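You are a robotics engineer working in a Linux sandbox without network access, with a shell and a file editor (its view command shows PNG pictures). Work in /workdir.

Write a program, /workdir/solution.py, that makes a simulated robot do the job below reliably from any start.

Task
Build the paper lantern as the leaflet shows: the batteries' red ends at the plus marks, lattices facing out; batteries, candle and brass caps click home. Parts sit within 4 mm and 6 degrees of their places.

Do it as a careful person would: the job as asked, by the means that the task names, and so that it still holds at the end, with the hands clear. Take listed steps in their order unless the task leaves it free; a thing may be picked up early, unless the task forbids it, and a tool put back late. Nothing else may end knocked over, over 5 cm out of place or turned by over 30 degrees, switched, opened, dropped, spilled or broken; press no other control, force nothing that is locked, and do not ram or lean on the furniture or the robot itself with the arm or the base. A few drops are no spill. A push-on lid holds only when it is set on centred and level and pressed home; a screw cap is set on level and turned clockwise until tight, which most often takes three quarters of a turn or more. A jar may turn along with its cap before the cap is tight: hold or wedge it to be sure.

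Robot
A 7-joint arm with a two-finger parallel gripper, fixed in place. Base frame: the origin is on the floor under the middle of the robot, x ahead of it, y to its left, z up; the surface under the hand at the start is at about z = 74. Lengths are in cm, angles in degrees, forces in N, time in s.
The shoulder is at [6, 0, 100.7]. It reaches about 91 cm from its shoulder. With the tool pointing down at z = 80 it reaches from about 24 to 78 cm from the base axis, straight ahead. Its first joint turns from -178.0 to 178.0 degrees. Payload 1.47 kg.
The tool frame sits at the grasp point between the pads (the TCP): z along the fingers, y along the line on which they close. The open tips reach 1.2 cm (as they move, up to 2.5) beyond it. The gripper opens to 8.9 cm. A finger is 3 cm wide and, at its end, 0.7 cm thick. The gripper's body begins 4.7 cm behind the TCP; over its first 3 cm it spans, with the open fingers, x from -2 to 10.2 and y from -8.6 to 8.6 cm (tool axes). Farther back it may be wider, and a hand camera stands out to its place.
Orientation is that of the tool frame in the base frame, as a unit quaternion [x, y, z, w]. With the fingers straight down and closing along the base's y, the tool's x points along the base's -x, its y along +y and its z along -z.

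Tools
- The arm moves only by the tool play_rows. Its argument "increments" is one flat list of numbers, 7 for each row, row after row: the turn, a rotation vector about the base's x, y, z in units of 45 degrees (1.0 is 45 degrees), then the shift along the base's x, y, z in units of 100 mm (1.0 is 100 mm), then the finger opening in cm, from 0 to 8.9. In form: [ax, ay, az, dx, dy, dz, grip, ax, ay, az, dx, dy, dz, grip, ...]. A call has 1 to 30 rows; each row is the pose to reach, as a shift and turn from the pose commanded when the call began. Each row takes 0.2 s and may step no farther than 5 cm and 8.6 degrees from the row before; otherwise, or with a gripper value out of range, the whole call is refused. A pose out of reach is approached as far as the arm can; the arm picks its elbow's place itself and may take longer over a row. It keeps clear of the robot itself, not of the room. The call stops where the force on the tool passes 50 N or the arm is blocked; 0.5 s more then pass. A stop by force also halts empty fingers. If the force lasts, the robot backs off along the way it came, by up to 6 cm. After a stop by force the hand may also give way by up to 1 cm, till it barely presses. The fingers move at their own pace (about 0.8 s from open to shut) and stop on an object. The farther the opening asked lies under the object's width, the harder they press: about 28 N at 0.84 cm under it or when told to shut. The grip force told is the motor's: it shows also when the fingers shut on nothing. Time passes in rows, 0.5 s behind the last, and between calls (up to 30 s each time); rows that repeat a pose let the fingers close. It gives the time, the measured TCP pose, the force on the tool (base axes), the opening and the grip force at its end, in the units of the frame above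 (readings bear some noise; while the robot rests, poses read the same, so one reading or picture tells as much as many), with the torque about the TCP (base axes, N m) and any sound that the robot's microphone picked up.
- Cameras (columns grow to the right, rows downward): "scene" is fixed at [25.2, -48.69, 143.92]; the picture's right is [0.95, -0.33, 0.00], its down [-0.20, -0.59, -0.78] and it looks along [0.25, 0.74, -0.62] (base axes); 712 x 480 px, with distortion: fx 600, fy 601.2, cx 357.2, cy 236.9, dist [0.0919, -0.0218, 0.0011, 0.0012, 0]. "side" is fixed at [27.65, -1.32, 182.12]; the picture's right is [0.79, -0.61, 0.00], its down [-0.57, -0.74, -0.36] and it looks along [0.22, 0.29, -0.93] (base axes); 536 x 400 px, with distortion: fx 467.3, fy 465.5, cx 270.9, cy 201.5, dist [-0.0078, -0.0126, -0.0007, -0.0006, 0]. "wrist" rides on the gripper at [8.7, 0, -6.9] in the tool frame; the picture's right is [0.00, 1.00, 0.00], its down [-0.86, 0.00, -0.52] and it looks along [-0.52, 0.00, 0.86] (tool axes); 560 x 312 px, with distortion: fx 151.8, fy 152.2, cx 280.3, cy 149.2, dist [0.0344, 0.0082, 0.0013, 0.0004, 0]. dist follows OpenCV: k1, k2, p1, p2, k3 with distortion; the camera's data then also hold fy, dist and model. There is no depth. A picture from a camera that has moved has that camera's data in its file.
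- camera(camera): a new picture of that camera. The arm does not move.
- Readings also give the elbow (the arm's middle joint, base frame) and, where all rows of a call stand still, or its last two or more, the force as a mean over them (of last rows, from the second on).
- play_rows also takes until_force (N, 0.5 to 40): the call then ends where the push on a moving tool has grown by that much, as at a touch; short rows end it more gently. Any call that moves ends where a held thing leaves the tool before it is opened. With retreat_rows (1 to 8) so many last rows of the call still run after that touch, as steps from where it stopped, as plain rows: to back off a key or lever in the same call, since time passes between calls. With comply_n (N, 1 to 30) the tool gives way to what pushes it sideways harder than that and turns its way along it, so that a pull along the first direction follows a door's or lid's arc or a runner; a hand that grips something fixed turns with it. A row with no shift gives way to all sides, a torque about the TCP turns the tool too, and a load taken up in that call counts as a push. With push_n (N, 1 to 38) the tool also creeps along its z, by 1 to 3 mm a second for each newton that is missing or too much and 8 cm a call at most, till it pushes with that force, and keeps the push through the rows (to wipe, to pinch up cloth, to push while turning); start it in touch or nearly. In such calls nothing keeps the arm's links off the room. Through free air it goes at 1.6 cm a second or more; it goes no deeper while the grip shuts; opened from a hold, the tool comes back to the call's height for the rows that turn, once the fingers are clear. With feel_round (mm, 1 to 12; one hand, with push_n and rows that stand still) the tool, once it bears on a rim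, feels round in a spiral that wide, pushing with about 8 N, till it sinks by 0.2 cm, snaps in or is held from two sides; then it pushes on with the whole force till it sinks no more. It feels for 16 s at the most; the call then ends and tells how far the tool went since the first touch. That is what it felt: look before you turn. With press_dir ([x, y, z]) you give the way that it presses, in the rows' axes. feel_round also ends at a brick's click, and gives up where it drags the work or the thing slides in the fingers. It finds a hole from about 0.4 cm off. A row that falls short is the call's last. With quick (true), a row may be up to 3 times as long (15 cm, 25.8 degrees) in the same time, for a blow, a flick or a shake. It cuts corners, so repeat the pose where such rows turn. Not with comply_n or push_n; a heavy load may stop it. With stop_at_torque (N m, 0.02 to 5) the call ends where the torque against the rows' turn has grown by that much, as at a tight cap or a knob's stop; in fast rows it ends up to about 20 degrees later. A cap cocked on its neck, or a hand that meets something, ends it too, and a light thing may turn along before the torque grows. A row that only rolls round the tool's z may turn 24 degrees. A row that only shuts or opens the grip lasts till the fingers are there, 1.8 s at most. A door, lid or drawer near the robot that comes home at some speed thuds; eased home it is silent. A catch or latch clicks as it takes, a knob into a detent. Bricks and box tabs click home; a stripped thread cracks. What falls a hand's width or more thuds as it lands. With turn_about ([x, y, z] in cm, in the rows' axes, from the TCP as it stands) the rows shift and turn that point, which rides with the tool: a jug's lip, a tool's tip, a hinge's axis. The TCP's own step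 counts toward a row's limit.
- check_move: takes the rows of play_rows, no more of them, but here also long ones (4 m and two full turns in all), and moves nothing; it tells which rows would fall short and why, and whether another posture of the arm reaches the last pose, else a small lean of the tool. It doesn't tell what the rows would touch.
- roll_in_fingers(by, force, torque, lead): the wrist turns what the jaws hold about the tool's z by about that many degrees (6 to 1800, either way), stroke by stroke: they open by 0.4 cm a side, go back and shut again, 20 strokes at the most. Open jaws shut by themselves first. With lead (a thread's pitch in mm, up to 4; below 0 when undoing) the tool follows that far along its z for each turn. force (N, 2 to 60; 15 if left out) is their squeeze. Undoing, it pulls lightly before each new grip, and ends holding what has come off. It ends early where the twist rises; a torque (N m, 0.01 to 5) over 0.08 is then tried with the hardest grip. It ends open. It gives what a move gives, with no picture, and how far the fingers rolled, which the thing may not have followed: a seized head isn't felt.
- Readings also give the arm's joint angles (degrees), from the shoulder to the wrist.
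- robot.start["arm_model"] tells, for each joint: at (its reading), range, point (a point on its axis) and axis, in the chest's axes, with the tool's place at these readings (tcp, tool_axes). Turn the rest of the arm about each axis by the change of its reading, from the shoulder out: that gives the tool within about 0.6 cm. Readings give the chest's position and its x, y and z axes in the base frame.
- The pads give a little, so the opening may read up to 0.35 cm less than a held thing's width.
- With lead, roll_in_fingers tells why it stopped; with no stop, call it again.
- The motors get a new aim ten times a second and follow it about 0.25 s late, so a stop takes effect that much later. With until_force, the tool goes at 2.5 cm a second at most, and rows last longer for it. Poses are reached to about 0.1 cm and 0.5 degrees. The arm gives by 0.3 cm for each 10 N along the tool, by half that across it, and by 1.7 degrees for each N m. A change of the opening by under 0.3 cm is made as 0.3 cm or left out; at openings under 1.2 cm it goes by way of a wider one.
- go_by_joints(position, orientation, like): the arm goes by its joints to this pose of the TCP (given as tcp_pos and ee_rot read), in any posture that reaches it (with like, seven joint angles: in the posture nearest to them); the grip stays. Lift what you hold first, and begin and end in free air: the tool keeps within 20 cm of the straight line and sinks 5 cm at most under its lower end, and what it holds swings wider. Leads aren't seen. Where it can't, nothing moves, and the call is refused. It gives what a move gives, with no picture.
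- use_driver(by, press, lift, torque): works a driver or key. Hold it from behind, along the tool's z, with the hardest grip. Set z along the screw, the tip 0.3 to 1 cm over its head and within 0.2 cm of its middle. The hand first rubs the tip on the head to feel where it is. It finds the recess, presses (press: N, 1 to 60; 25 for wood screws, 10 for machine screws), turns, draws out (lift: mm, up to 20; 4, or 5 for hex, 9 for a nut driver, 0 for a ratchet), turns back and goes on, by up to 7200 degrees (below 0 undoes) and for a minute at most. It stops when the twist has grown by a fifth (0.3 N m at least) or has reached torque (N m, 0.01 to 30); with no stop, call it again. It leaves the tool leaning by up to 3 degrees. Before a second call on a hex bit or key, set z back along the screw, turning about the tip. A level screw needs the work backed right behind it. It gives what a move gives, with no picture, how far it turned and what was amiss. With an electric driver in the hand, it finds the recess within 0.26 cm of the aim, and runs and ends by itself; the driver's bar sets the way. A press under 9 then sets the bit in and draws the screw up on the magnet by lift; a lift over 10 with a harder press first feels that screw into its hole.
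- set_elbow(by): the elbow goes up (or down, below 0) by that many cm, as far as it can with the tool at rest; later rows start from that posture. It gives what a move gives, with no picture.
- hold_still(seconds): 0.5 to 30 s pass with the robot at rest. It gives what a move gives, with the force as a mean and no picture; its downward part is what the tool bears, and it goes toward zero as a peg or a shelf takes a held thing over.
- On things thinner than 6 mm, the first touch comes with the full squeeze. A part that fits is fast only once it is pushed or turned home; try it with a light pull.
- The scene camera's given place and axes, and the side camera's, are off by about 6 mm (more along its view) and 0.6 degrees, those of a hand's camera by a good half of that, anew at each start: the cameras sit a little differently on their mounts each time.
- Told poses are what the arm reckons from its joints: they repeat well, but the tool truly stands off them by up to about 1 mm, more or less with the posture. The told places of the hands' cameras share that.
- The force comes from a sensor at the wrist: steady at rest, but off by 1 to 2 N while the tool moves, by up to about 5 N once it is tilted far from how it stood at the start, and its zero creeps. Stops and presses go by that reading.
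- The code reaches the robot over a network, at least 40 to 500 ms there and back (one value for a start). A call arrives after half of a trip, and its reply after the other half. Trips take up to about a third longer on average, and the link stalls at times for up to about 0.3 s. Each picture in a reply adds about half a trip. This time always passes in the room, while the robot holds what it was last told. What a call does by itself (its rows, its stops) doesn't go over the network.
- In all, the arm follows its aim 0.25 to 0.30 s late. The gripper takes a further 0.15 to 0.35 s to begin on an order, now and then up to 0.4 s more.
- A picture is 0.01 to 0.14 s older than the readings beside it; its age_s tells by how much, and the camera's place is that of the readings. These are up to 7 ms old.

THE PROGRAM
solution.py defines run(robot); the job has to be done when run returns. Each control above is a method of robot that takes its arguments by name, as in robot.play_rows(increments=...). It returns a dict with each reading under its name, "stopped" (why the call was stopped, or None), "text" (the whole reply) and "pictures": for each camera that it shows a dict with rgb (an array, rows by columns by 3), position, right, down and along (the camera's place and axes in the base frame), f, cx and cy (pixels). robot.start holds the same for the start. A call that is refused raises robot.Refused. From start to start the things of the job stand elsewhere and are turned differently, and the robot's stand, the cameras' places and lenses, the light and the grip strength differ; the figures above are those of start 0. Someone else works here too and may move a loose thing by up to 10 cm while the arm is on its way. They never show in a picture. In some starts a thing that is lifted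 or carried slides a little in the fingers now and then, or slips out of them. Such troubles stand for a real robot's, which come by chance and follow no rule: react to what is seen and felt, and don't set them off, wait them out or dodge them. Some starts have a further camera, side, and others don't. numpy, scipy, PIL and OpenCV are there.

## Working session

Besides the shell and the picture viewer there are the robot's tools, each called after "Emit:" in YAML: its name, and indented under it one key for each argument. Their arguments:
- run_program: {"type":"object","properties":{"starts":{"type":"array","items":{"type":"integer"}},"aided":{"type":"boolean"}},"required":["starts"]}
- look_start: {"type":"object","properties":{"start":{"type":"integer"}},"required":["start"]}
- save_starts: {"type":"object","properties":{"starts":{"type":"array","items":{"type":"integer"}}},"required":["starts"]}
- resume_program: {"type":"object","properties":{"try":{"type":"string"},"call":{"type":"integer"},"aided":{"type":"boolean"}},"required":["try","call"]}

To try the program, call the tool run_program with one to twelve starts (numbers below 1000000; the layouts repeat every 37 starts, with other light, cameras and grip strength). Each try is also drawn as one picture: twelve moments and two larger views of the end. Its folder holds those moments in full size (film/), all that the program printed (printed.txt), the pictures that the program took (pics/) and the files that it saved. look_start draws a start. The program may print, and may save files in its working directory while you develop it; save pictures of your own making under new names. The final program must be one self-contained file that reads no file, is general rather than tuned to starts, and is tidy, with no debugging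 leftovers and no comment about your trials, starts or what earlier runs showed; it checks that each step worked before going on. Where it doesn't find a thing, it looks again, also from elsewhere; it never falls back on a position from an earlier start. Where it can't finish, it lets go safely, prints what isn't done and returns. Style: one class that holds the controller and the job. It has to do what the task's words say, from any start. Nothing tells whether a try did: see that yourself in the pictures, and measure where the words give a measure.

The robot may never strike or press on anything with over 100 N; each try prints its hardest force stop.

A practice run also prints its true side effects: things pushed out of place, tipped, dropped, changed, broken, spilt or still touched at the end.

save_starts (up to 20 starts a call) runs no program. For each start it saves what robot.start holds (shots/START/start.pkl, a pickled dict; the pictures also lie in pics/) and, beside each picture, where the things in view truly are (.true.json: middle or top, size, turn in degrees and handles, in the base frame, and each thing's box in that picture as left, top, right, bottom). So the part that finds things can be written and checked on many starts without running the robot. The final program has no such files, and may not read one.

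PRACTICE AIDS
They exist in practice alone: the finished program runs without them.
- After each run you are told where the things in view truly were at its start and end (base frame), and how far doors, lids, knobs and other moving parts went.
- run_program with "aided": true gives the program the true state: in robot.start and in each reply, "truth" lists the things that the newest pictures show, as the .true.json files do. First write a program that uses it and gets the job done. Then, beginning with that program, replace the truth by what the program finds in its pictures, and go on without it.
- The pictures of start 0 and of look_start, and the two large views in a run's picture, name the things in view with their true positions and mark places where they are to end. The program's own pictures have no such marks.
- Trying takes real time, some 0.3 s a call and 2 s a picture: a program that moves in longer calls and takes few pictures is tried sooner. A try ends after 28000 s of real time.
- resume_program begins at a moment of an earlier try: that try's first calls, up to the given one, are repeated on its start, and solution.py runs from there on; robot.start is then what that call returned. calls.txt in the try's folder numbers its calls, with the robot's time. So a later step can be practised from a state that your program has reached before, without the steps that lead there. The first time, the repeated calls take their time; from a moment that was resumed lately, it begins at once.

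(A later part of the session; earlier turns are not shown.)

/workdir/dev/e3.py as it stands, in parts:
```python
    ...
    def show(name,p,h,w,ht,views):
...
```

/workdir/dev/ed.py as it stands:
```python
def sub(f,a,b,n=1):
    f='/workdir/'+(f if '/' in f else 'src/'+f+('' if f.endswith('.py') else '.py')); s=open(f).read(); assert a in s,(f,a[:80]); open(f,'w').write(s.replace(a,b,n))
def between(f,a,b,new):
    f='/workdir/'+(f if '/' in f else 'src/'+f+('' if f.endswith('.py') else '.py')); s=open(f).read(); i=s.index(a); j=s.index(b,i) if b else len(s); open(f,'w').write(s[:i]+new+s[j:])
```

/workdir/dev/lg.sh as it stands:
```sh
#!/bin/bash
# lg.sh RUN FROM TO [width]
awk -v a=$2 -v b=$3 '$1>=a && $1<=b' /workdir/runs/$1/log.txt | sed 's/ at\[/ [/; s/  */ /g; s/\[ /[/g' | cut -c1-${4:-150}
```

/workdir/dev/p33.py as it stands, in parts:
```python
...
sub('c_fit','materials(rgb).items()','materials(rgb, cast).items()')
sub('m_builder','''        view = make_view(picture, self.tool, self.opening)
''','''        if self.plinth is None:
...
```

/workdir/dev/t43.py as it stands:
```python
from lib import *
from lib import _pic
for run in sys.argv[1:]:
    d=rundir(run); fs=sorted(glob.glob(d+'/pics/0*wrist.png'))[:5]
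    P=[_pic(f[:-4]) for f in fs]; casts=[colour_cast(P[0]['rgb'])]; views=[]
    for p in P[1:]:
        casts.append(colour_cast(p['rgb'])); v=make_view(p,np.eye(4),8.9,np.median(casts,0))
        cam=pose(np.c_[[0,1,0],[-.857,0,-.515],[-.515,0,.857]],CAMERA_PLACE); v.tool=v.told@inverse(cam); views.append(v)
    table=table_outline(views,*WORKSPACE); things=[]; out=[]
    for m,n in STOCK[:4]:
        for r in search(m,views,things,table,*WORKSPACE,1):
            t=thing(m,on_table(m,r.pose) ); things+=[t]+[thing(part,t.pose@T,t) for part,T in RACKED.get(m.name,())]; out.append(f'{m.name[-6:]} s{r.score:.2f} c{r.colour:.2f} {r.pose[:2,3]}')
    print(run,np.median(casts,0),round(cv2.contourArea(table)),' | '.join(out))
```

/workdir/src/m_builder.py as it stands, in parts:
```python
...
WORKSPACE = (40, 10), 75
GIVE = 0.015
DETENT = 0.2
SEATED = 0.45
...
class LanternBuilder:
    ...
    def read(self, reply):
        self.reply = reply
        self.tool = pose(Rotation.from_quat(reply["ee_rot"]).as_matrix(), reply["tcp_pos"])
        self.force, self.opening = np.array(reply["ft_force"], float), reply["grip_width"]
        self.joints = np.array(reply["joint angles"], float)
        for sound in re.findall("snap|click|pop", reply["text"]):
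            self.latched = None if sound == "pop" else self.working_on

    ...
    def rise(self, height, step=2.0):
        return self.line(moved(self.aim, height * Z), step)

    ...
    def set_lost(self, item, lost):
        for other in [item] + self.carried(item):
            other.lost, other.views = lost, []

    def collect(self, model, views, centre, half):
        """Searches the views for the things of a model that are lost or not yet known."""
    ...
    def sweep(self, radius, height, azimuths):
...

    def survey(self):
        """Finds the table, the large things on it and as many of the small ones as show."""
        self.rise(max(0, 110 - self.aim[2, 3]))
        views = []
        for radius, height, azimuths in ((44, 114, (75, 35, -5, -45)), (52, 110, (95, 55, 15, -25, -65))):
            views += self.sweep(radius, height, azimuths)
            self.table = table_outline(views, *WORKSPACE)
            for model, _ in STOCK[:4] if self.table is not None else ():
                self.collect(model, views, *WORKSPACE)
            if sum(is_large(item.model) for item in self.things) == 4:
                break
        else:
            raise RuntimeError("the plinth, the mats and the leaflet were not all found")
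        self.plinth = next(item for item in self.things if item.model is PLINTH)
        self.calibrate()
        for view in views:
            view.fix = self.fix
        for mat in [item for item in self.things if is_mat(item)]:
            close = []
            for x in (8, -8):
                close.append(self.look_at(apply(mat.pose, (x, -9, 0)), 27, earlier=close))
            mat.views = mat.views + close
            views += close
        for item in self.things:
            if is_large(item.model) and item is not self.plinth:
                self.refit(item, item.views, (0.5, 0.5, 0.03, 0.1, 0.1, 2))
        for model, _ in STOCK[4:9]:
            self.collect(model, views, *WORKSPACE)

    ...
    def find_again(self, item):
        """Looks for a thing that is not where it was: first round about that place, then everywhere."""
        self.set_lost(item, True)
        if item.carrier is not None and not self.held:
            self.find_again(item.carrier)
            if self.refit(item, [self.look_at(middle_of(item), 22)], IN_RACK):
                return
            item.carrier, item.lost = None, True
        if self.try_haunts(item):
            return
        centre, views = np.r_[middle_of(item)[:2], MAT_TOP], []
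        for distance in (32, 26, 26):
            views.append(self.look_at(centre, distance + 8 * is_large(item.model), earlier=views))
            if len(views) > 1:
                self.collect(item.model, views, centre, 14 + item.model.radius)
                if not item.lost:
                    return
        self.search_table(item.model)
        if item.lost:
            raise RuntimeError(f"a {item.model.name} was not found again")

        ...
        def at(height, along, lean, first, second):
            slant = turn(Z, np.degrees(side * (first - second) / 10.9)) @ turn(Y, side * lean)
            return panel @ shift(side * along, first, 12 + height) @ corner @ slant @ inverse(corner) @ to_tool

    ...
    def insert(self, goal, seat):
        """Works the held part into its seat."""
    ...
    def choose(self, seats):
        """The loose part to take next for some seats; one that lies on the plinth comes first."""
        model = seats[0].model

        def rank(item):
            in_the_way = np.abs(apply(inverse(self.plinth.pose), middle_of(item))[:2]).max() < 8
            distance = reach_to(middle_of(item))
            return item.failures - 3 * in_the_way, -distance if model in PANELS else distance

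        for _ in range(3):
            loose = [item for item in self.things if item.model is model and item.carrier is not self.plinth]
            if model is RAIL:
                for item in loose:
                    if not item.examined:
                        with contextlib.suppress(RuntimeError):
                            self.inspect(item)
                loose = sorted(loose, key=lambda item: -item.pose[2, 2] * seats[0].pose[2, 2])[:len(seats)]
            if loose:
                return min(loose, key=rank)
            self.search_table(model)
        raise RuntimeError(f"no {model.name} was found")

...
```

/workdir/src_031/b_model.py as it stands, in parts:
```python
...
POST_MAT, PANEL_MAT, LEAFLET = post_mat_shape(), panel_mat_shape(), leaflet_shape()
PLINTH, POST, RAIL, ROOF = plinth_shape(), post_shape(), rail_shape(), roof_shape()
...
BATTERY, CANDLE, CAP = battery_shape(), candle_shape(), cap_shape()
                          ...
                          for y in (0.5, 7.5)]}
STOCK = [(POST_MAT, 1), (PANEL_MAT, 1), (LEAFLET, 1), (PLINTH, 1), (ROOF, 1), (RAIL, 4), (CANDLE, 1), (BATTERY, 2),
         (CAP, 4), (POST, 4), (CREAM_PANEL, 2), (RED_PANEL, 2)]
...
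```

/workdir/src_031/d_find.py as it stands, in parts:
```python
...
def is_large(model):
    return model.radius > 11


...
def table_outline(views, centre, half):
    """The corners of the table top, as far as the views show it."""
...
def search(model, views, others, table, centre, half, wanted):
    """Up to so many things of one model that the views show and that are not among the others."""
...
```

```bash
cd /workdir && cat > dev/p34.py <<'E'
from ed import *
sub('b_model','STOCK = [(POST_MAT, 1), (PANEL_MAT, 1),','STOCK = [(PANEL_MAT, 1), (POST_MAT, 1),')
between('m_builder','    def survey(self):','        self.plinth = next(item','''    def survey(self):
        """Finds the table, the large things on it and as many of the small ones as show."""
        self.rise(max(0, 110 - self.aim[2, 3]))
        views = []
        for radius, height, azimuths in SWEEPS:
            views += self.sweep(radius, height, azimuths)
            self.table, self.things = table_outline(views, *WORKSPACE), []
            for model, _ in STOCK[:4] if self.table is not None else ():
                self.collect(model, views, *WORKSPACE)
            if sum(is_large(item.model) for item in self.things) == 4:
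                break
        else:
            raise RuntimeError("the plinth, the mats and the leaflet were not all found")
''')
sub('m_builder','GIVE = 0.015\n','SWEEPS = ((44, 114, (75, 35, -5, -45)), (52, 110, (95, 55, 15, -25, -65)), (38, 112, (85, 60, 30, 0, -30, -55)))\nGIVE = 0.015\n')
sub('m_builder','''            self.find_again(item.carrier)
''','''            with contextlib.suppress(RuntimeError):
                self.find_again(item.carrier)
            self.set_lost(item.carrier, False)
''')
E
cd dev && python p34.py && (python t43.py $(ls ../runs | grep -E '^0(2[2-8]|31)_start' | awk -F_start '!s[$2]++' | head -40) > /tmp/a.txt & python t43.py $(ls ../runs | grep -E '^0(2[2-8]|31)_start' | awk -F_start '!s[$2]++' | tail -n +41) > /tmp/b.txt; wait); cat /tmp/a.txt /tmp/b.txt | python -c "
import sys,re
n=0
for l in sys.stdin:
    s=[float(x) for x in re.findall(r' s([\d.]+)',l)]; c=[float(x) for x in re.findall(r' c([\d.]+)',l)]; n+=1
    if len(s)<4 or min(s)<.34 or c[1]<.75 or c[0]<.45: print(l.strip())
print(n)"
```

```text
022_start10 [0.18 0.22] 9122 panels s0.54 c0.41 [46.33 30.76] |  posts s0.49 c0.95 [ 47.46 -27.95] | eaflet s0.43 c0.97 [74.04 -3.44] | plinth s0.47 c0.85 [47.76 -0.25]
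022_start16 [0.22 0.24] 8017 panels s0.61 c0.39 [16.09 54.41] |  posts s0.64 c0.96 [56.8  15.18] | eaflet s0.42 c0.99 [57.5 54.8] | plinth s0.52 c0.98 [39.56 33.69]
022_start3 [0.21 0.25] 8139 panels s0.37 c0.62 [27.13 52.16] |  posts s0.47 c1.00 [74.12  6.13] | eaflet s0.38 c0.55 [66.92 52.25] | plinth s0.33 c0.93 [53.43 27.88]
024_start24 [0.21 0.25] 7425 panels s0.67 c0.38 [ 9.99 62.45] |  posts s0.75 c0.99 [53.1  17.66] | eaflet s0.68 c1.00 [53.27 58.2 ] | plinth s0.62 c0.98 [34.86 41.78]
025_start0 [0.15 0.22] 7939 panels s0.41 c0.40 [23.66 49.44] |  posts s0.40 c1.00 [65.45  9.09] | eaflet s0.52 c0.95 [51.99 60.11] | plinth s0.36 c0.90 [39.96 28.77]
025_start35 [0.2  0.26] 9002 panels s0.58 c0.43 [44.98 24.84] |  posts s0.47 c0.91 [ 46.28 -32.08] | eaflet s0.33 c0.96 [72.23  1.72] | plinth s0.47 c0.91 [41.27 -4.61]
026_start40 [0.12 0.19] 7588 panels s0.49 c0.61 [26.16 52.62] |  posts s0.37 c0.98 [73.84  6.35] | eaflet s0.26 c0.73 [67.76 53.47] | plinth s0.46 c0.96 [52.82 28.55]
027_start53 [0.18 0.22] 7782  posts s0.48 c1.00 [57.54 15.03] | eaflet s0.58 c0.98 [56.23 56.66] | plinth s0.43 c0.97 [40.23 33.76]
028_start61 [0.19 0.23] 7626 panels s0.57 c0.39 [ 9.91 61.56] |  posts s0.58 c0.97 [52.45 17.15] | eaflet s0.50 c1.00 [53.44 56.42] | plinth s0.54 c0.96 [34.65 40.99]
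74
```

```bash
cd /workdir && python - <<'E'
import sys; sys.path.insert(0,'dev')
from ed import *
between('d_find','    least = 0.2 if is_large','def search(','''    large = is_large(result.model)
    least = 0.2 if large else 0.3 if result.model in (CAP, CANDLE) else 0.44
    like = result.worth > least and result.colour > (0.25 if large else 0.35)
    pale_rail = result.model is RAIL and result.score > 0.62 and result.colour > 0.2
    return (like or pale_rail) and result.seen > 18 * min(result.model.radius, 6)


''')
E
dev/lg.sh 031_start75 55 125 190; dev/lg.sh 031_start73 485 515 190; dev/lg.sh 031_start77 412 440 190
```

```text
65 128s pressed False -1.11 [-6.5 -6.6 34.2] 0.0
77 143s pressed False -1.1 [-5.7 -4.9 32.6] 0.0
89 159s pressed False -1.08 [-6.3 -5. 33.5] 0.0
90 161s MISHAP a battery did not click home
90 161s TROUBLE a battery did not click home
90 161s --- batteries cpu 29
94 165s locate #33 battery s0.41 c0.73 n286 [37.37 34.05 77.88] err[4.27 2.95 -0.32] yaw0 t90 new 0.40 alone 0.39 2.8 up 0.00 [0.9 0.57 -0.19]
98 171s haunt #34 battery s0.40 c0.40 n131 [36.73 33.36 76.8 ] err[3.63 2.26 -1.4 ] yaw-0 t90 1.13
102 178s found #35 battery s0.83 c0.93 n179 [33.23 31.09 78.27] err[0.13 -0.01 0.07] yaw0 t90
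106 184s locate #36 battery s0.75 c1.00 n303 [33.1 31.08 78.26] err[-0. -0.02 0.06] yaw0 t90 new 0.79 alone 0.79 0.2 up 0.33 [-0.13 -0.01 -0.01]
106 184s plan battery ('batteries', 0) cost 3.0 open 2.6 gap 0.12 tilt 24/4 [-2.21 0.41 0. 121.77 -11.21 121.77]
108 187s locate #37 battery s0.71 c1.00 n455 [33.14 31.07 78.26] err[0.04 -0.03 0.06] yaw-0 t90 new 0.75 alone 0.80 0.4 up 0.32 [0.04 -0.02 0. ]
113 195s hold #38 battery s0.64 c0.95 n118 [33.12 31.06 82.08] err[0.02 -0.04 -0.02] yaw-0 t90 [0.01 -0. 0.29] | alt 0.66 n119 [0.03 -0.04 0.82] 1.41
115 197s hold #39 battery s0.66 c1.00 n118 [40.19 27.65 81.7 ] err[-0.01 0.05 -0. ] yaw-0 t71 [-0.01 -0.01 -0.06] | alt 0.66 n118 [0.02 -0.04 0.03] 1.41
115 197s plinth #40 plinth s0.64 c0.77 n1295 [38.34 30.51 75.97] err[0.04 0.01 -0.03] yaw-0 t0 1 [-0.01 -0.03 -0.01] -0.0 [0.01 0.01 0.09]
117 202s probe [0 0] 0.43 [0.03 -0.13 -0.18] [0.02 0.07 -0. ] [0.7 1.1 -1.5]
118 203s lowered 0.47 [0.1 1. -0.3]
120 208s lowered 0.33 [1.5 1.4 -1.4]
123 211s plinth #41 plinth s0.66 c0.82 n1108 [38.34 30.53 75.97] err[0.04 0.03 -0.03] yaw-0 t0 1 [-0.01 0.02 -0. ] -0.0 [0.01 0.01 0.1 ]
123 211s check #42 battery s0.75 c1.00 n116 [40.2 27.71 78.11] err[-0. 0.01 -0.09] yaw0 t71 0.04 [0.01 0.03 0.01] [0.75 0.48 0.62 0.56 0.37 0.4 ]
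485 980s pressed True 0.06 [-1.4 -1.8 19.1] 0.0
486 982s --- brass caps cpu 69
490 990s locate #155 cap s0.84 c1.00 n116 [5.65 62.38 75.7 ] new 0.89 alone 0.89 0.1 up 1.00 [-0.01 -0.06 0. ]
490 990s plan cap ('brass caps', 3) cost 1.1 open 3.4 gap 0.20 tilt 0/0 [0. 0. 2.7 142.8 109.58 0. ]
493 995s locate #156 cap s0.84 c1.00 n176 [5.65 62.38 75.7 ] new 0.83 alone 0.85 0.2 up 1.00 [-0. -0.01 -0. ]
498 1004s TROUBLE the fingers did not get hold of a cap
498 1004s --- brass caps cpu 71
502 1009s locate #157 cap s0.18 c0.00 n82 [5.91 62.36 74.75] new 0.10 alone 0.40 9.6 up -0.03 [0.26 -0.01 -0.96]
506 1014s found #158 cap s0.90 c0.95 n60 [5.33 52.61 75.7 ]
510 1020s locate #159 cap s0.81 c1.00 n116 [5.39 52.63 75.7 ] new 0.78 alone 0.90 0.4 up 1.00 [0.06 0.02 0. ]
510 1020s plan cap ('brass caps', 3) cost 1.1 open 3.4 gap 0.20 tilt 0/0 [0. 0. 2.7 166.3 -68.88 0. ]
512 1023s locate #160 cap s0.82 c1.00 n175 [5.39 52.63 75.71] new 0.82 alone 0.82 0.1 up 1.00 [-0. -0. 0.]
414 858s pressed True 0.03 [-0.8 0.1 23.4] 0.0
415 860s --- brass caps cpu 64
419 868s locate #144 cap s0.77 c1.00 n122 [13.33 51.19 75.7 ] new 0.72 alone 0.91 0.6 up 1.00 [-0.03 0.03 0. ]
419 868s plan cap ('brass caps', 0) cost 1.1 open 3.4 gap 0.20 tilt 0/0 [0. 0. 2.7 173.87 -46.59 0. ]
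421 872s locate #145 cap s0.78 c1.00 n185 [13.34 51.17 75.71] new 0.79 alone 0.82 0.3 up 1.00 [0.01 -0.01 0. ]
426 881s TROUBLE the fingers did not get hold of a cap
426 881s --- brass caps cpu 65
430 886s locate #146 cap s0.84 c1.00 n122 [8.46 54.1 75.71] new 0.81 alone 0.82 0.3 up 1.00 [-0.02 0.04 0. ]
430 886s plan cap ('brass caps', 0) cost 1.1 open 3.4 gap 0.20 tilt 0/0 [0. 0. 2.7 173.87 -46.59 0. ]
432 889s locate #147 cap s0.81 c1.00 n185 [8.46 54.08 75.71] new 0.78 alone 0.81 0.2 up 1.00 [0. -0.01 -0. ]
437 898s hold #148 cap s0.81 c0.65 n65 [8.45 54.1 79.44] [-0.01 -0.01 0.24] | alt 0.85 n65 [0.04 -0.07 0.78] 1.68
439 902s hold #149 cap s0.68 c0.82 n65 [53.06 36.17 95.15] [0.02 -0. 0.06] | alt 0.69 n65 [0.04 -0.03 0.26] 1.68
439 902s plinth #150 plinth s0.59 c0.54 n2355 [52.95 27.69 75.98] err[-0.05 -0.01 -0.02] yaw-0 t0 1 [0.07 0.01 0. ] 0.3 [0.02 0.02 0.08]
```

```bash
cd /workdir && dev/lg.sh 031_start75 27 66 230; sed -n '44,56p' runs/031_start75/calls.log | cut -c1-230
```

```text
30 77s locate #21 battery s0.74 c1.00 n291 [67.57 -7.78 74.69] err[-0.03 0.02 -0.01] yaw0 t69 new 0.76 alone 0.80 0.2 up -0.00 [-0.04 -0. 0.01]
30 77s plan battery ('batteries', 1) cost 1.3 open 3.2 gap 0.12 tilt 0/2 [-2.25 0.06 -0. 126.46 -1.78 126.46]
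32 80s locate #22 battery s0.77 c1.00 n442 [67.59 -7.78 74.69] err[-0.01 0.02 -0.01] yaw0 t69 new 0.83 alone 0.82 0.1 up 0.00 [0.01 -0.01 -0. ]
37 87s hold #23 battery s0.26 c0.00 n115 [67.65 -7.76 78.36] err[2.65 1.74 -0.04] yaw1 t90 [0.05 0.01 0.85] | alt 0.36 n119 [-0.06 -0.16 7.77] 1.41
39 93s hold #24 battery s0.32 c0.00 n110 [36.53 33.33 81.66] err[2.73 1.73 0.06] yaw1 t91 [0.05 0.01 0.02] | alt 0.45 n114 [-0.06 -0.2 7.87] 1.36
39 93s slid #25 battery s0.45 c0.00 n114 [36.43 33.28 81.87] err[2.63 1.68 0.27] yaw1 t91 [-0.06 -0.2 7.87]
39 93s plinth #26 plinth s0.68 c0.79 n1361 [38.38 30.51 75.99] err[0.08 0.01 -0.01] yaw-0 t0 1 [0.03 -0.03 0.02] 0.1 [0.01 0.01 0.08]
41 94s hold #27 battery s0.48 c0.00 n114 [36.52 33.26 81.64] err[2.62 1.66 -0.16] yaw1 t92 [-0. 0. -0.08] | alt 0.48 n114 [-0. -0. 0.13] 1.36
41 94s plinth #28 plinth s0.67 c0.83 n1689 [38.33 30.5 75.98] err[0.03 -0. -0.02] yaw-0 t0 1 [-0.05 -0.02 0. ] -0.1 [0.01 0.01 0.06]
43 99s probe [0 0] 0.53 [-0.13 0.04 0.18] [0.01 -0.01 0. ] [-0.1 0. 0. ]
44 100s lowered 0.57 [-0.2 -0.2 -0.1]
46 105s lowered 0.38 [0. -0.3 -0.3]
49 108s plinth #29 plinth s0.67 c0.81 n1424 [38.34 30.53 75.97] err[0.04 0.03 -0.03] yaw-0 t0 1 [0.01 0.03 -0.01] -0.1 [0.01 0.01 0.08]
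49 108s check #30 battery s0.27 c0.34 n120 [36.45 33.4 78.12] err[2.85 2. -0.28] yaw0 t90 0.06 [-0.05 0.02 0.02] [0.27 0.19 0.25 0.2 0.29 0.25]
53 112s plinth #31 plinth s0.67 c0.83 n2436 [38.35 30.54 75.97] err[0.05 0.04 -0.03] yaw-0 t0 1 [0.01 0.01 -0.01] 0.1 [0.01 0.01 0.07]
53 112s check #32 battery s0.34 c0.16 n237 [36.47 33.48 78.07] err[2.87 2.08 -0.33] yaw-0 t90 0.1 [-0.04 0.09 -0.03] [0.34 0.38 0.3 0.28 0.24 0.35]
65 128s pressed False -1.11 [-6.5 -6.6 34.2] 0.0
44 100.1 play_rows 9r g0.5 {'until_force': 4} [36.71, 33.54, 80.49] F [-0.2, -0.2, -0.1] T [0.01, -0.02, 0.0] w 1.36 23.3 [44, 17, 4, 122, -1, 49, 15] stopped in row 4: the force on the tool changed by as much as was asked; the co
45 103.6 play_rows 14r g0.5  [36.73, 33.52, 80.33] F [0.0, -0.4, 0.3] T [0.04, 0.0, -0.01] w 1.36 23.1 [44, 18, 4, 122, -1, 49, 15] 
46 105.0 play_rows 8r g0.5 {'until_force': 4} [36.69, 33.53, 80.3] F [0.0, -0.3, -0.3] T [0.04, 0.0, -0.01] w 1.36 23.1 [44, 18, 4, 122, -1, 49, 15] stopped in row 4: the force on the tool changed by as much as was asked; the comm
47 106.5 play_rows 2r g2.1  [36.7, 33.53, 80.31] F [0.0, -0.2, -0.2] T [0.03, 0.0, -0.01] w 2.09 0.1 [44, 18, 4, 122, -1, 49, 15] mean force: [0.05, -0.27, -0.24]
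48 108.3 play_rows 6r g2.1  [36.66, 33.54, 87.34] F [0.0, -0.3, -0.3] T [0.04, 0.0, -0.01] w 2.09 0.2 [43, 10, 4, 119, 0, 60, 15] 
49 None camera  {'camera': 'wrist'} None F None T None w None None [] 
50 110.0 play_rows 4r g2.1  [35.81, 32.69, 90.26] F [0.1, -0.2, -0.1] T [0.02, 0.02, 0.0] w 2.09 0.1 [42, -1, 5, 129, 0, 52, 0] 
51 None camera  {'camera': 'wrist'} None F None T None w None None [] 
52 112.4 play_rows 8r g2.1  [27.79, 31.37, 88.45] F [0.1, -0.2, -0.1] T [0.02, 0.03, -0.01] w 2.09 0.1 [48, -10, 8, 142, 2, 48, -39] 
53 None camera  {'camera': 'wrist'} None F None T None w None None [] 
54 114.6 play_rows 6r g0.0  [36.56, 33.34, 84.02] F [0.1, -0.4, -0.2] T [0.05, 0.0, -0.01] w 0.0 22.8 [44, 8, 4, 130, -1, 42, -74] 
55 115.4 play_rows 1r g0.0  [36.55, 33.4, 82.28] F [0.3, -0.5, -0.2] T [0.08, 0.04, -0.01] w 0.0 22.5 [44, 10, 4, 131, -1, 39, -74] 
56 118.0 play_rows 10r g0.0 {'until_force': 5} [36.5, 33.4, 80.78] F [0.2, -0.1, 0.0] T [0.01, 0.02, -0.01] w 0.0 23.1 [44, 12, 4, 132, -2, 37, -74] 
```

```bash
cd /workdir && cat > dev/t44.py <<'E'
import re,glob,collections,numpy as np
np.set_printoptions(precision=2,suppress=True,linewidth=200)
D=collections.defaultdict(list); C=collections.defaultdict(list)
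for f in sorted(glob.glob('/workdir/runs/0[23]*_start*/log.txt')):
    run=f.split('/')[-2]
    if int(run[:3])<24: continue
    prev=''
    for l in open(f):
        m=re.match(r'(\d+) \d+s hold #(\d+) (.*?) s([\d.]+) c([\d.]+) n(\d+) at.*alt ([\d.]+)',l)
        if m: D[m[3],'first' if ' locate ' in prev or ' refit ' in prev else 'later'].append((max(float(m[4]),float(m[7])-.08),float(m[4]),float(m[5]),float(m[6]),run,m[1],m[2]))
        m=re.match(r'(\d+) \d+s check #(\d+) (.*?) s([\d.]+) c([\d.]+) n(\d+) at',l)
        if m: C[m[3]].append((float(m[4]),float(m[5]),float(m[6]),run,m[1],m[2]))
        prev=l
for k,v in sorted(D.items()):
    a=np.array([x[:4] for x in v]); print(k,len(v),'s',np.percentile(a[:,0],(1,5,50)),'c',np.percentile(a[:,2],(1,5,50)),[f'{x[0]:.2f}/{x[2]:.1f} {x[4].replace("_start","_")}#{x[6]}' for x in sorted(v)[:3]])
for k,v in sorted(C.items()):
    a=np.array([x[:3] for x in v]); print('check',k,len(v),'s',np.percentile(a[:,0],(1,5,50)),'c',np.percentile(a[:,1],(1,5,50)),[f'{x[0]:.2f}/{x[1]:.1f} {x[3].replace("_start","_")}#{x[5]}' for x in sorted(v)[:3]])
E
python dev/t44.py
```

```text
('battery', 'first') 181 s [0.32 0.58 0.72] c [0.49 0.53 0.96] ['0.25/1.0 024_21#23', '0.28/0.0 031_75#23', '0.33/0.7 024_21#27']
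('battery', 'later') 182 s [0.35 0.54 0.69] c [0.38 0.5  0.96] ['0.25/1.0 024_21#24', '0.33/0.8 024_21#135', '0.35/0.7 024_21#28']
('candle', 'first') 139 s [0.37 0.42 0.6 ] c [0.15 0.49 0.51] ['0.31/0.5 024_21#149', '0.36/0.5 026_48#46', '0.38/0.5 024_24#41']
('candle', 'later') 140 s [0.48 0.5  0.66] c [0.23 0.5  0.57] ['0.32/0.6 024_21#150', '0.48/0.5 027_43#46', '0.48/0.6 025_23#51']
('cap', 'first') 236 s [0.49 0.56 0.8 ] c [0.7  0.81 0.97] ['0.35/1.0 026_33#176', '0.44/1.0 026_33#167', '0.49/1.0 024_18#169']
('cap', 'later') 247 s [0.36 0.49 0.68] c [0.75 0.81 1.  ] ['0.34/0.8 026_33#178', '0.35/0.9 026_33#180', '0.36/0.9 026_33#184']
('cream panel', 'first') 112 s [0.42 0.68 0.8 ] c [0.63 0.69 0.8 ] ['0.25/0.7 024_21#184', '0.40/0.7 024_21#198', '0.56/1.0 027_59#94']
('cream panel', 'later') 158 s [0.36 0.47 0.73] c [0.61 0.69 0.88] ['0.29/0.8 024_21#185', '0.35/0.8 024_21#190', '0.36/0.8 024_21#188']
('post', 'first') 250 s [0.44 0.53 0.68] c [0.41 0.68 1.  ] ['0.24/1.0 031_72#78', '0.37/1.0 024_21#177', '0.43/1.0 024_21#156']
('post', 'later') 244 s [0.43 0.53 0.67] c [0.61 0.98 1.  ] ['0.31/1.0 031_72#79', '0.39/1.0 024_21#157', '0.41/1.0 024_21#178']
('rail', 'first') 221 s [0.35 0.66 0.78] c [0.68 0.82 0.96] ['0.20/1.0 027_56#124', '0.30/0.9 027_54#124', '0.34/0.9 027_19#119']
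('rail', 'later') 223 s [0.37 0.58 0.73] c [0.75 0.8  0.95] ['0.23/1.0 027_56#125', '0.32/0.9 027_19#120', '0.35/0.8 027_54#126']
('red panel', 'first') 110 s [0.42 0.66 0.79] c [0.66 0.68 0.78] ['0.38/1.0 024_21#227', '0.40/0.7 024_21#212', '0.58/0.7 026_48#96']
('red panel', 'later') 132 s [0.39 0.49 0.73] c [0.6  0.76 0.88] ['0.36/0.9 024_21#229', '0.39/0.8 024_21#214', '0.39/0.9 024_21#216']
('roof', 'first') 52 s [0.65 0.67 0.72] c [0.92 0.92 1.  ] ['0.65/1.0 025_35#174', '0.65/1.0 027_56#184', '0.66/1.0 031_82#165']
('roof', 'later') 55 s [0.27 0.31 0.67] c [0.92 0.92 1.  ] ['0.26/1.0 030_70#220', '0.28/1.0 030_70#214', '0.30/1.0 030_70#216']
check battery 125 s [0.4  0.62 0.73] c [0.41 0.8  1.  ] ['0.27/0.3 031_75#30', '0.34/0.2 031_75#32', '0.59/1.0 026_46#31']
check candle 60 s [0.32 0.77 0.86] c [0.34 0.55 0.74] ['0.30/0.2 024_26#55', '0.33/0.4 024_26#58', '0.54/0.7 024_26#53']
check cap 207 s [0.43 0.49 0.7 ] c [0.95 0.98 1.  ] ['0.41/1.0 026_46#155', '0.43/1.0 026_48#171', '0.43/1.0 027_56#167']
check cream panel 112 s [0.69 0.75 0.82] c [0.47 0.58 1.  ] ['0.65/0.8 027_19#98', '0.69/1.0 031_77#87', '0.72/0.7 027_52#87']
check post 230 s [0.65 0.69 0.79] c [1. 1. 1.] ['0.60/1.0 031_77#66', '0.60/1.0 026_48#71', '0.65/1.0 026_48#79']
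check rail 223 s [0.59 0.63 0.73] c [0.96 1.   1.  ] ['0.53/1.0 026_48#132', '0.57/1.0 026_48#139', '0.59/1.0 027_52#126']
check red panel 110 s [0.75 0.78 0.85] c [0.61 0.69 1.  ] ['0.74/0.7 026_48#100', '0.75/0.6 027_52#94', '0.76/1.0 024_21#224']
check roof 51 s [0.76 0.78 0.82] c [1. 1. 1.] ['0.75/1.0 026_48#178', '0.77/1.0 029_66#199', '0.77/1.0 027_56#188']
```

```bash
cd /workdir && for p in "031_start72 78" "027_start56 124" "027_start54 124" "027_start19 119" "024_start26 55"; do set -- $p; echo "== $1"; grep -B1 -A7 -E " #$2 " runs/$1/log.txt | cut -c1-175 | sed 's/  */ /g'; done
```

```text
== 031_start72
241 461s locate #77 post s0.72 c0.77 n1790 at[ 54.24 -19.75 75.8 ] err[ 0.08 0.03 -0.01] yaw-37 t90 new 0.71 alone 0.71 0.1 up -0.00 [0. 0. 0.]
246 471s hold #78 post s0.24 c1.00 n470 at[ 54.22 -19.71 80.1 ] err[-0.23 0.06 -0.51] yaw15 t97 [-0.07 -0.01 0.26] | alt 0.31 n430 [-0.3 0.38 -7.98] 2.0
249 478s hold #79 post s0.31 c0.97 n469 at[60. -2.14 84.09] err[-0.3 -0.63 0.16] yaw-20 t7 [-0.06 -0.01 -0.37] | alt 0.31 n468 [-0.01 -0.06 -1.07] 2.0
254 487s --- posts cpu 64
260 496s locate #80 post s0.16 c0.38 n1200 at[59.57 -3.95 75.01] err[1.89 3.7 0.01] yaw-19 t90 new 0.15 alone 0.16 7.0 up -0.00 [-0.43 -1.95 -5.94]
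264 505s haunt #81 post s0.15 c0.20 n1196 at[60.64 -2.86 80.95] err[3.94 5.44 7.12] yaw-12 t90 1.08
271 519s found #82 post s0.68 c0.63 n994 at[57.46 -7.35 75.02] err[ 0.1 -0.02 0.02] yaw-3 t90
277 533s locate #83 post s0.63 c0.84 n1754 at[57.41 -7.34 75.04] err[ 0.04 -0.01 0.04] yaw44 t90 new 0.57 alone 0.67 0.5 up 0.01 [-0.06 0.01 0.02]
277 533s plan post None cost 2.0 open 3.8 gap 0.15 tilt 0/0 [-1.65 0. 7.5 0. 90. 0. ]
== 027_start56
377 714s locate #123 rail s0.58 c1.00 n1815 at[43.72 14.03 75.05] err[ 0.02 0.03 -0.05] yaw1 t42 new 0.52 alone 0.54 0.1 up 0.71 [ 0. -0.01 0. ]
382 722s hold #124 rail s0.20 c1.00 n735 at[43.75 14.08 78.7 ] err[ 0.05 0.08 -0.1 ] yaw-1 t6 [ 0.09 0.02 -0.87] | alt 0.22 n735 [ 0.1 0.13 -1.29] 2.11
384 726s hold #125 rail s0.23 c0.96 n737 at[69.98 -3.98 78.14] err[ 0.08 0.02 -0.06] yaw-0 t28 [ 0.01 0. -0.96] | alt 0.26 n729 [ 0.06 0.46 -1.16] 2.11
389 736s --- lower rails cpu 60
393 741s locate #126 rail s0.72 c1.00 n1189 at[52.12 17.96 75.41] err[0.02 0.06 0.01] yaw0 t0 new 0.69 alone 0.69 0.1 up 1.00 [-0.01 0.1 -0.01]
393 741s plan rail ('lower rails', 1) cost 0.7 open 3.8 gap 0.60 tilt 0/0 [ 0. 0. 2.15 0. 180. 0. ]
395 744s locate #127 rail s0.73 c1.00 n1706 at[52.14 17.94 75.41] err[0.04 0.04 0.01] yaw0 t0 new 0.78 alone 0.80 0.1 up 1.00 [ 0.02 -0.02 -0. ]
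400 751s hold #128 rail s0.73 c1.00 n529 at[52.25 17.97 79.15] err[ 0.05 -0.03 0.05] yaw-0 t0 [ 0.03 -0.02 -0.37] | alt 0.73 n529 [ 0.03 -0.02 -0.35] 2.01
402 755s hold #129 rail s0.67 c0.96 n528 at[41.04 31.82 94.88] err[0.04 0.02 0.08] yaw0 t0 [-0.01 -0.01 0.3 ] | alt 0.67 n529 [ 0. -0.03 0.37] 2.01
== 027_start54
368 834s locate #123 rail s0.61 c0.91 n1764 at[ 42.47 -54.97 75.01] err[-0.03 -0.07 -0.09] yaw0 t23 new 0.56 alone 0.58 0.6 up 0.91 [-0.03 -0.01 -0.1 ]
373 844s hold #124 rail s0.27 c0.87 n739 at[ 42.47 -55.02 78.71] err[-0.13 -0.02 -0.39] yaw0 t4 [ 0.06 0. -0.19] | alt 0.38 n730 [ 0.11 0.35 -0.52] 1.99
373 844s slid #125 rail s0.38 c0.78 n730 at[ 42.52 -55.02 78.36] err[-0.08 -0.02 -0.74] yaw-0 t4 [ 0.11 0.35 -0.52]
375 851s hold #126 rail s0.35 c0.77 n727 at[63.85 -4.07 77.9 ] err[-0.15 -0.17 -0.8 ] yaw-0 t10 [-0.01 -0. 0.01] | alt 0.35 n730 [-0. -0.01 0.03] 1.99
380 865s --- lower rails cpu 63
384 870s locate #127 rail s0.65 c1.00 n1122 at[63.92 -3.96 74.62] err[-0.08 -0.06 0.02] yaw0 t0 new 0.72 alone 0.71 0.1 up 1.00 [-0.08 0.04 0.02]
384 870s plan rail ('lower rails', 1) cost 0.6 open 3.8 gap 0.60 tilt 0/0 [ 0. 0. 2.15 180. -0. 0. ]
386 874s locate #128 rail s0.61 c1.00 n1641 at[63.94 -3.96 74.63] err[-0.06 -0.06 0.03] yaw-0 t0 new 0.55 alone 0.58 0.3 up 1.00 [0.02 0. 0.01]
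391 883s hold #129 rail s0.79 c1.00 n531 at[63.87 -4.01 78.31] err[-0.03 -0.01 0.01] yaw-0 t0 [ 0.01 0.04 -0.23] | alt 0.79 n531 [ 0.01 0.05 -0.29] 1.99
== 027_start19
354 699s locate #118 rail s0.67 c0.97 n1860 at[43.66 13.97 75.1 ] err[-0.04 -0.03 0. ] yaw1 t42 new 0.66 alone 0.68 0.4 up 0.71 [ 0. -0. -0.02]
359 708s hold #119 rail s0.34 c0.91 n744 at[43.71 13.93 78.69] err[ 0.01 -0.07 -0.01] yaw0 t22 [ 0.05 -0. -0.47] | alt 0.39 n740 [ 0.07 0.17 -0.02] 2.09
361 715s hold #120 rail s0.32 c0.94 n743 at[49.9 47.97 78.17] err[-0. -0.13 -0.03] yaw1 t11 [-0.01 -0.01 0.19] | alt 0.31 n744 [-0. 0.03 -0.11] 2.09
366 726s --- lower rails cpu 56
370 733s locate #121 rail s0.81 c1.00 n1053 at[52. 17.8 75.4] err[-0.1 -0. -0. ] yaw0 t0 new 0.84 alone 0.84 0.2 up 1.00 [ 0.01 0.01 -0.03]
370 733s plan rail ('lower rails', 1) cost 0.7 open 3.8 gap 0.60 tilt 0/0 [ 0. 0. 2.15 0. 180. 0. ]
372 737s locate #122 rail s0.81 c1.00 n1578 at[52.04 17.77 75.41] err[-0.06 -0.03 0.01] yaw0 t0 new 0.85 alone 0.85 0.0 up 1.00 [ 0.04 -0.02 0.01]
377 745s hold #123 rail s0.80 c0.98 n529 at[52.07 17.75 79.18] err[-0.03 -0.05 0.08] yaw-0 t0 [-0.03 -0.02 -0.1 ] | alt 0.80 n529 [-0.02 -0.03 -0.07] 2.0
379 750s hold #124 rail s0.65 c1.00 n536 at[40.93 31.69 94.78] err[-0.07 -0.11 0.28] yaw0 t0 [-0.01 0.02 -1.64] | alt 0.79 n528 [0. 0.22 0.05] 2.0
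== 024_start26
164 296s plinth #54 plinth s0.66 c0.90 n2231 at[60.27 -9.02 75.98] err[-0.03 -0.02 -0.02] yaw0 t0 1 [0.03 0.01 0. ] -0.1 [0.01 0.01 0.08]
164 296s check #55 candle s0.30 c0.22 n239 at[60.27 -9.12 79.13] 0.16 [ 0. -0.11 0.03] [0.3 0.27 0.31 0.34 0.4 0.26]
165 298s resync 0.14 0.4
169 302s locate #56 candle s0.61 c0.72 n361 at[60.05 -9.16 79.23] new 0.46 alone 0.72 1.7 up 0.97 [-0.22 -0.04 0.1 ]
169 302s plinth #57 plinth s0.65 c0.84 n2638 at[60.23 -9.01 75.99] err[-0.07 -0.01 -0.01] yaw-0 t0 1 [-0.03 0. 0.01] -0.1 [0.01 0.01 0.06]
169 302s check #58 candle s0.33 c0.43 n318 at[60.21 -9.07 79.14] 0.13 [-0.02 -0.06 0.04] [0.33 0.28 0.24 0.35 0.36 0.24]
178 316s pressed True 0.09 [ 0.3 0.9 21.3] 1.29
179 318s --- posts cpu 38
181 320s refit #59 post s0.76 c1.00 n466 at[ 67.24 -28.34 81.89] err[-0.05 -0.04 0.07] yaw0 t0 0.76 [-0.02 -0.18 -0.01] [-0.04 0.38 -0.19]
```

```bash
cd /workdir && cat > dev/t45.py <<'E'
import re,glob,numpy as np
for f in sorted(glob.glob('/workdir/runs/0[23]*_start*/log.txt')):
    run=f.split('/')[-2]
    if int(run[:3])<22: continue
    L=open(f).read().split('\n'); calls={int(l.split()[0]):l for l in open(f.replace('log.txt','calls.log'))}
    for i,l in enumerate(L):
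        m=re.match(r'(\d+) (\d+)s TROUBLE a (.*) slipped out',l)
        if m:
            n=int(m[1]); k=n
            while k in calls and k>n-60 and not re.search(r'play_rows 2r g',calls[k]): k-=1
            P=lambda c: np.array(eval(re.search(r'(\[[-\d., ]+\]) F',calls[c])[1]))
            t=lambda c: float(calls[c].split()[1])
            try: p0,p1=P(k),P(n)
            except Exception: continue
            nxt=next((x for x in L[i+1:] if re.search(r'found #|haunt #.*s0\.[5-9]|locate #.*s0\.[5-9]|not found',x)),'')
            at=re.search(r'at\[(.*?)\]',nxt); d=np.linalg.norm(np.array(at[1].split(),float)[:2]-p1[:2]) if at else -1
            print(run.replace('_start','_'),m[3],f'calls+{n-k} dt {t(n)-t(k):.0f} moved {np.linalg.norm((p1-p0)[:2]):.0f} z {p1[2]:.0f} found {d:.0f}', 'L' if 'left the tool' in calls[n] else '', 'END' if not any('roof' in x and '---' in x for x in L[i:]) else '')
E
python dev/t45.py
```

```text
022_10 cream panel calls+3 dt 4 moved 0 z 105 found 16 L END
022_5 post calls+3 dt 6 moved 33 z 104 found 6 L END
022_5 rail calls+3 dt 3 moved 0 z 87 found 1 L END
024_17 candle calls+1 dt 3 moved 0 z 81 found 17  END
024_18 cap calls+3 dt 5 moved 16 z 93 found 3 L 
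024_21 battery calls+1 dt 2 moved 0 z 81 found 0 L 
024_23 cap calls+4 dt 10 moved 11 z 81 found 8 L END
024_23 cap calls+1 dt 2 moved 0 z 80 found 2 L END
024_25 cap calls+3 dt 3 moved 0 z 93 found 7 L 
024_26 post calls+1 dt 2 moved 0 z 92 found -1 L END
024_29 battery calls+1 dt 2 moved 0 z 81 found 10 L 
024_29 cap calls+8 dt 18 moved 11 z 85 found 1 L 
025_23 post calls+3 dt 4 moved 6 z 92 found -1 L END
025_23 cream panel calls+4 dt 8 moved 30 z 103 found 22 L END
025_26 battery calls+3 dt 4 moved 7 z 86 found 12 L 
025_32 battery calls+1 dt 2 moved 0 z 81 found 0 L 
025_32 cap calls+3 dt 6 moved 0 z 93 found 1 L 
025_32 cap calls+1 dt 2 moved 0 z 81 found 0 L 
025_32 cap calls+1 dt 2 moved 0 z 81 found 0 L 
025_35 post calls+3 dt 5 moved 33 z 94 found 6 L 
025_36 post calls+3 dt 5 moved 33 z 95 found 4 L 
026_33 post calls+3 dt 6 moved 20 z 95 found 11 L 
029_66 cap calls+1 dt 1 moved 0 z 80 found 17 L 
029_70 post calls+3 dt 6 moved 12 z 92 found 12 L END
029_70 post calls+1 dt 2 moved 0 z 91 found -1 L END
031_72 post calls+3 dt 5 moved 20 z 104 found 4 L 
031_75 cap calls+3 dt 4 moved 10 z 94 found 9 L 
031_79 battery calls+6 dt 9 moved 11 z 86 found 0  
```

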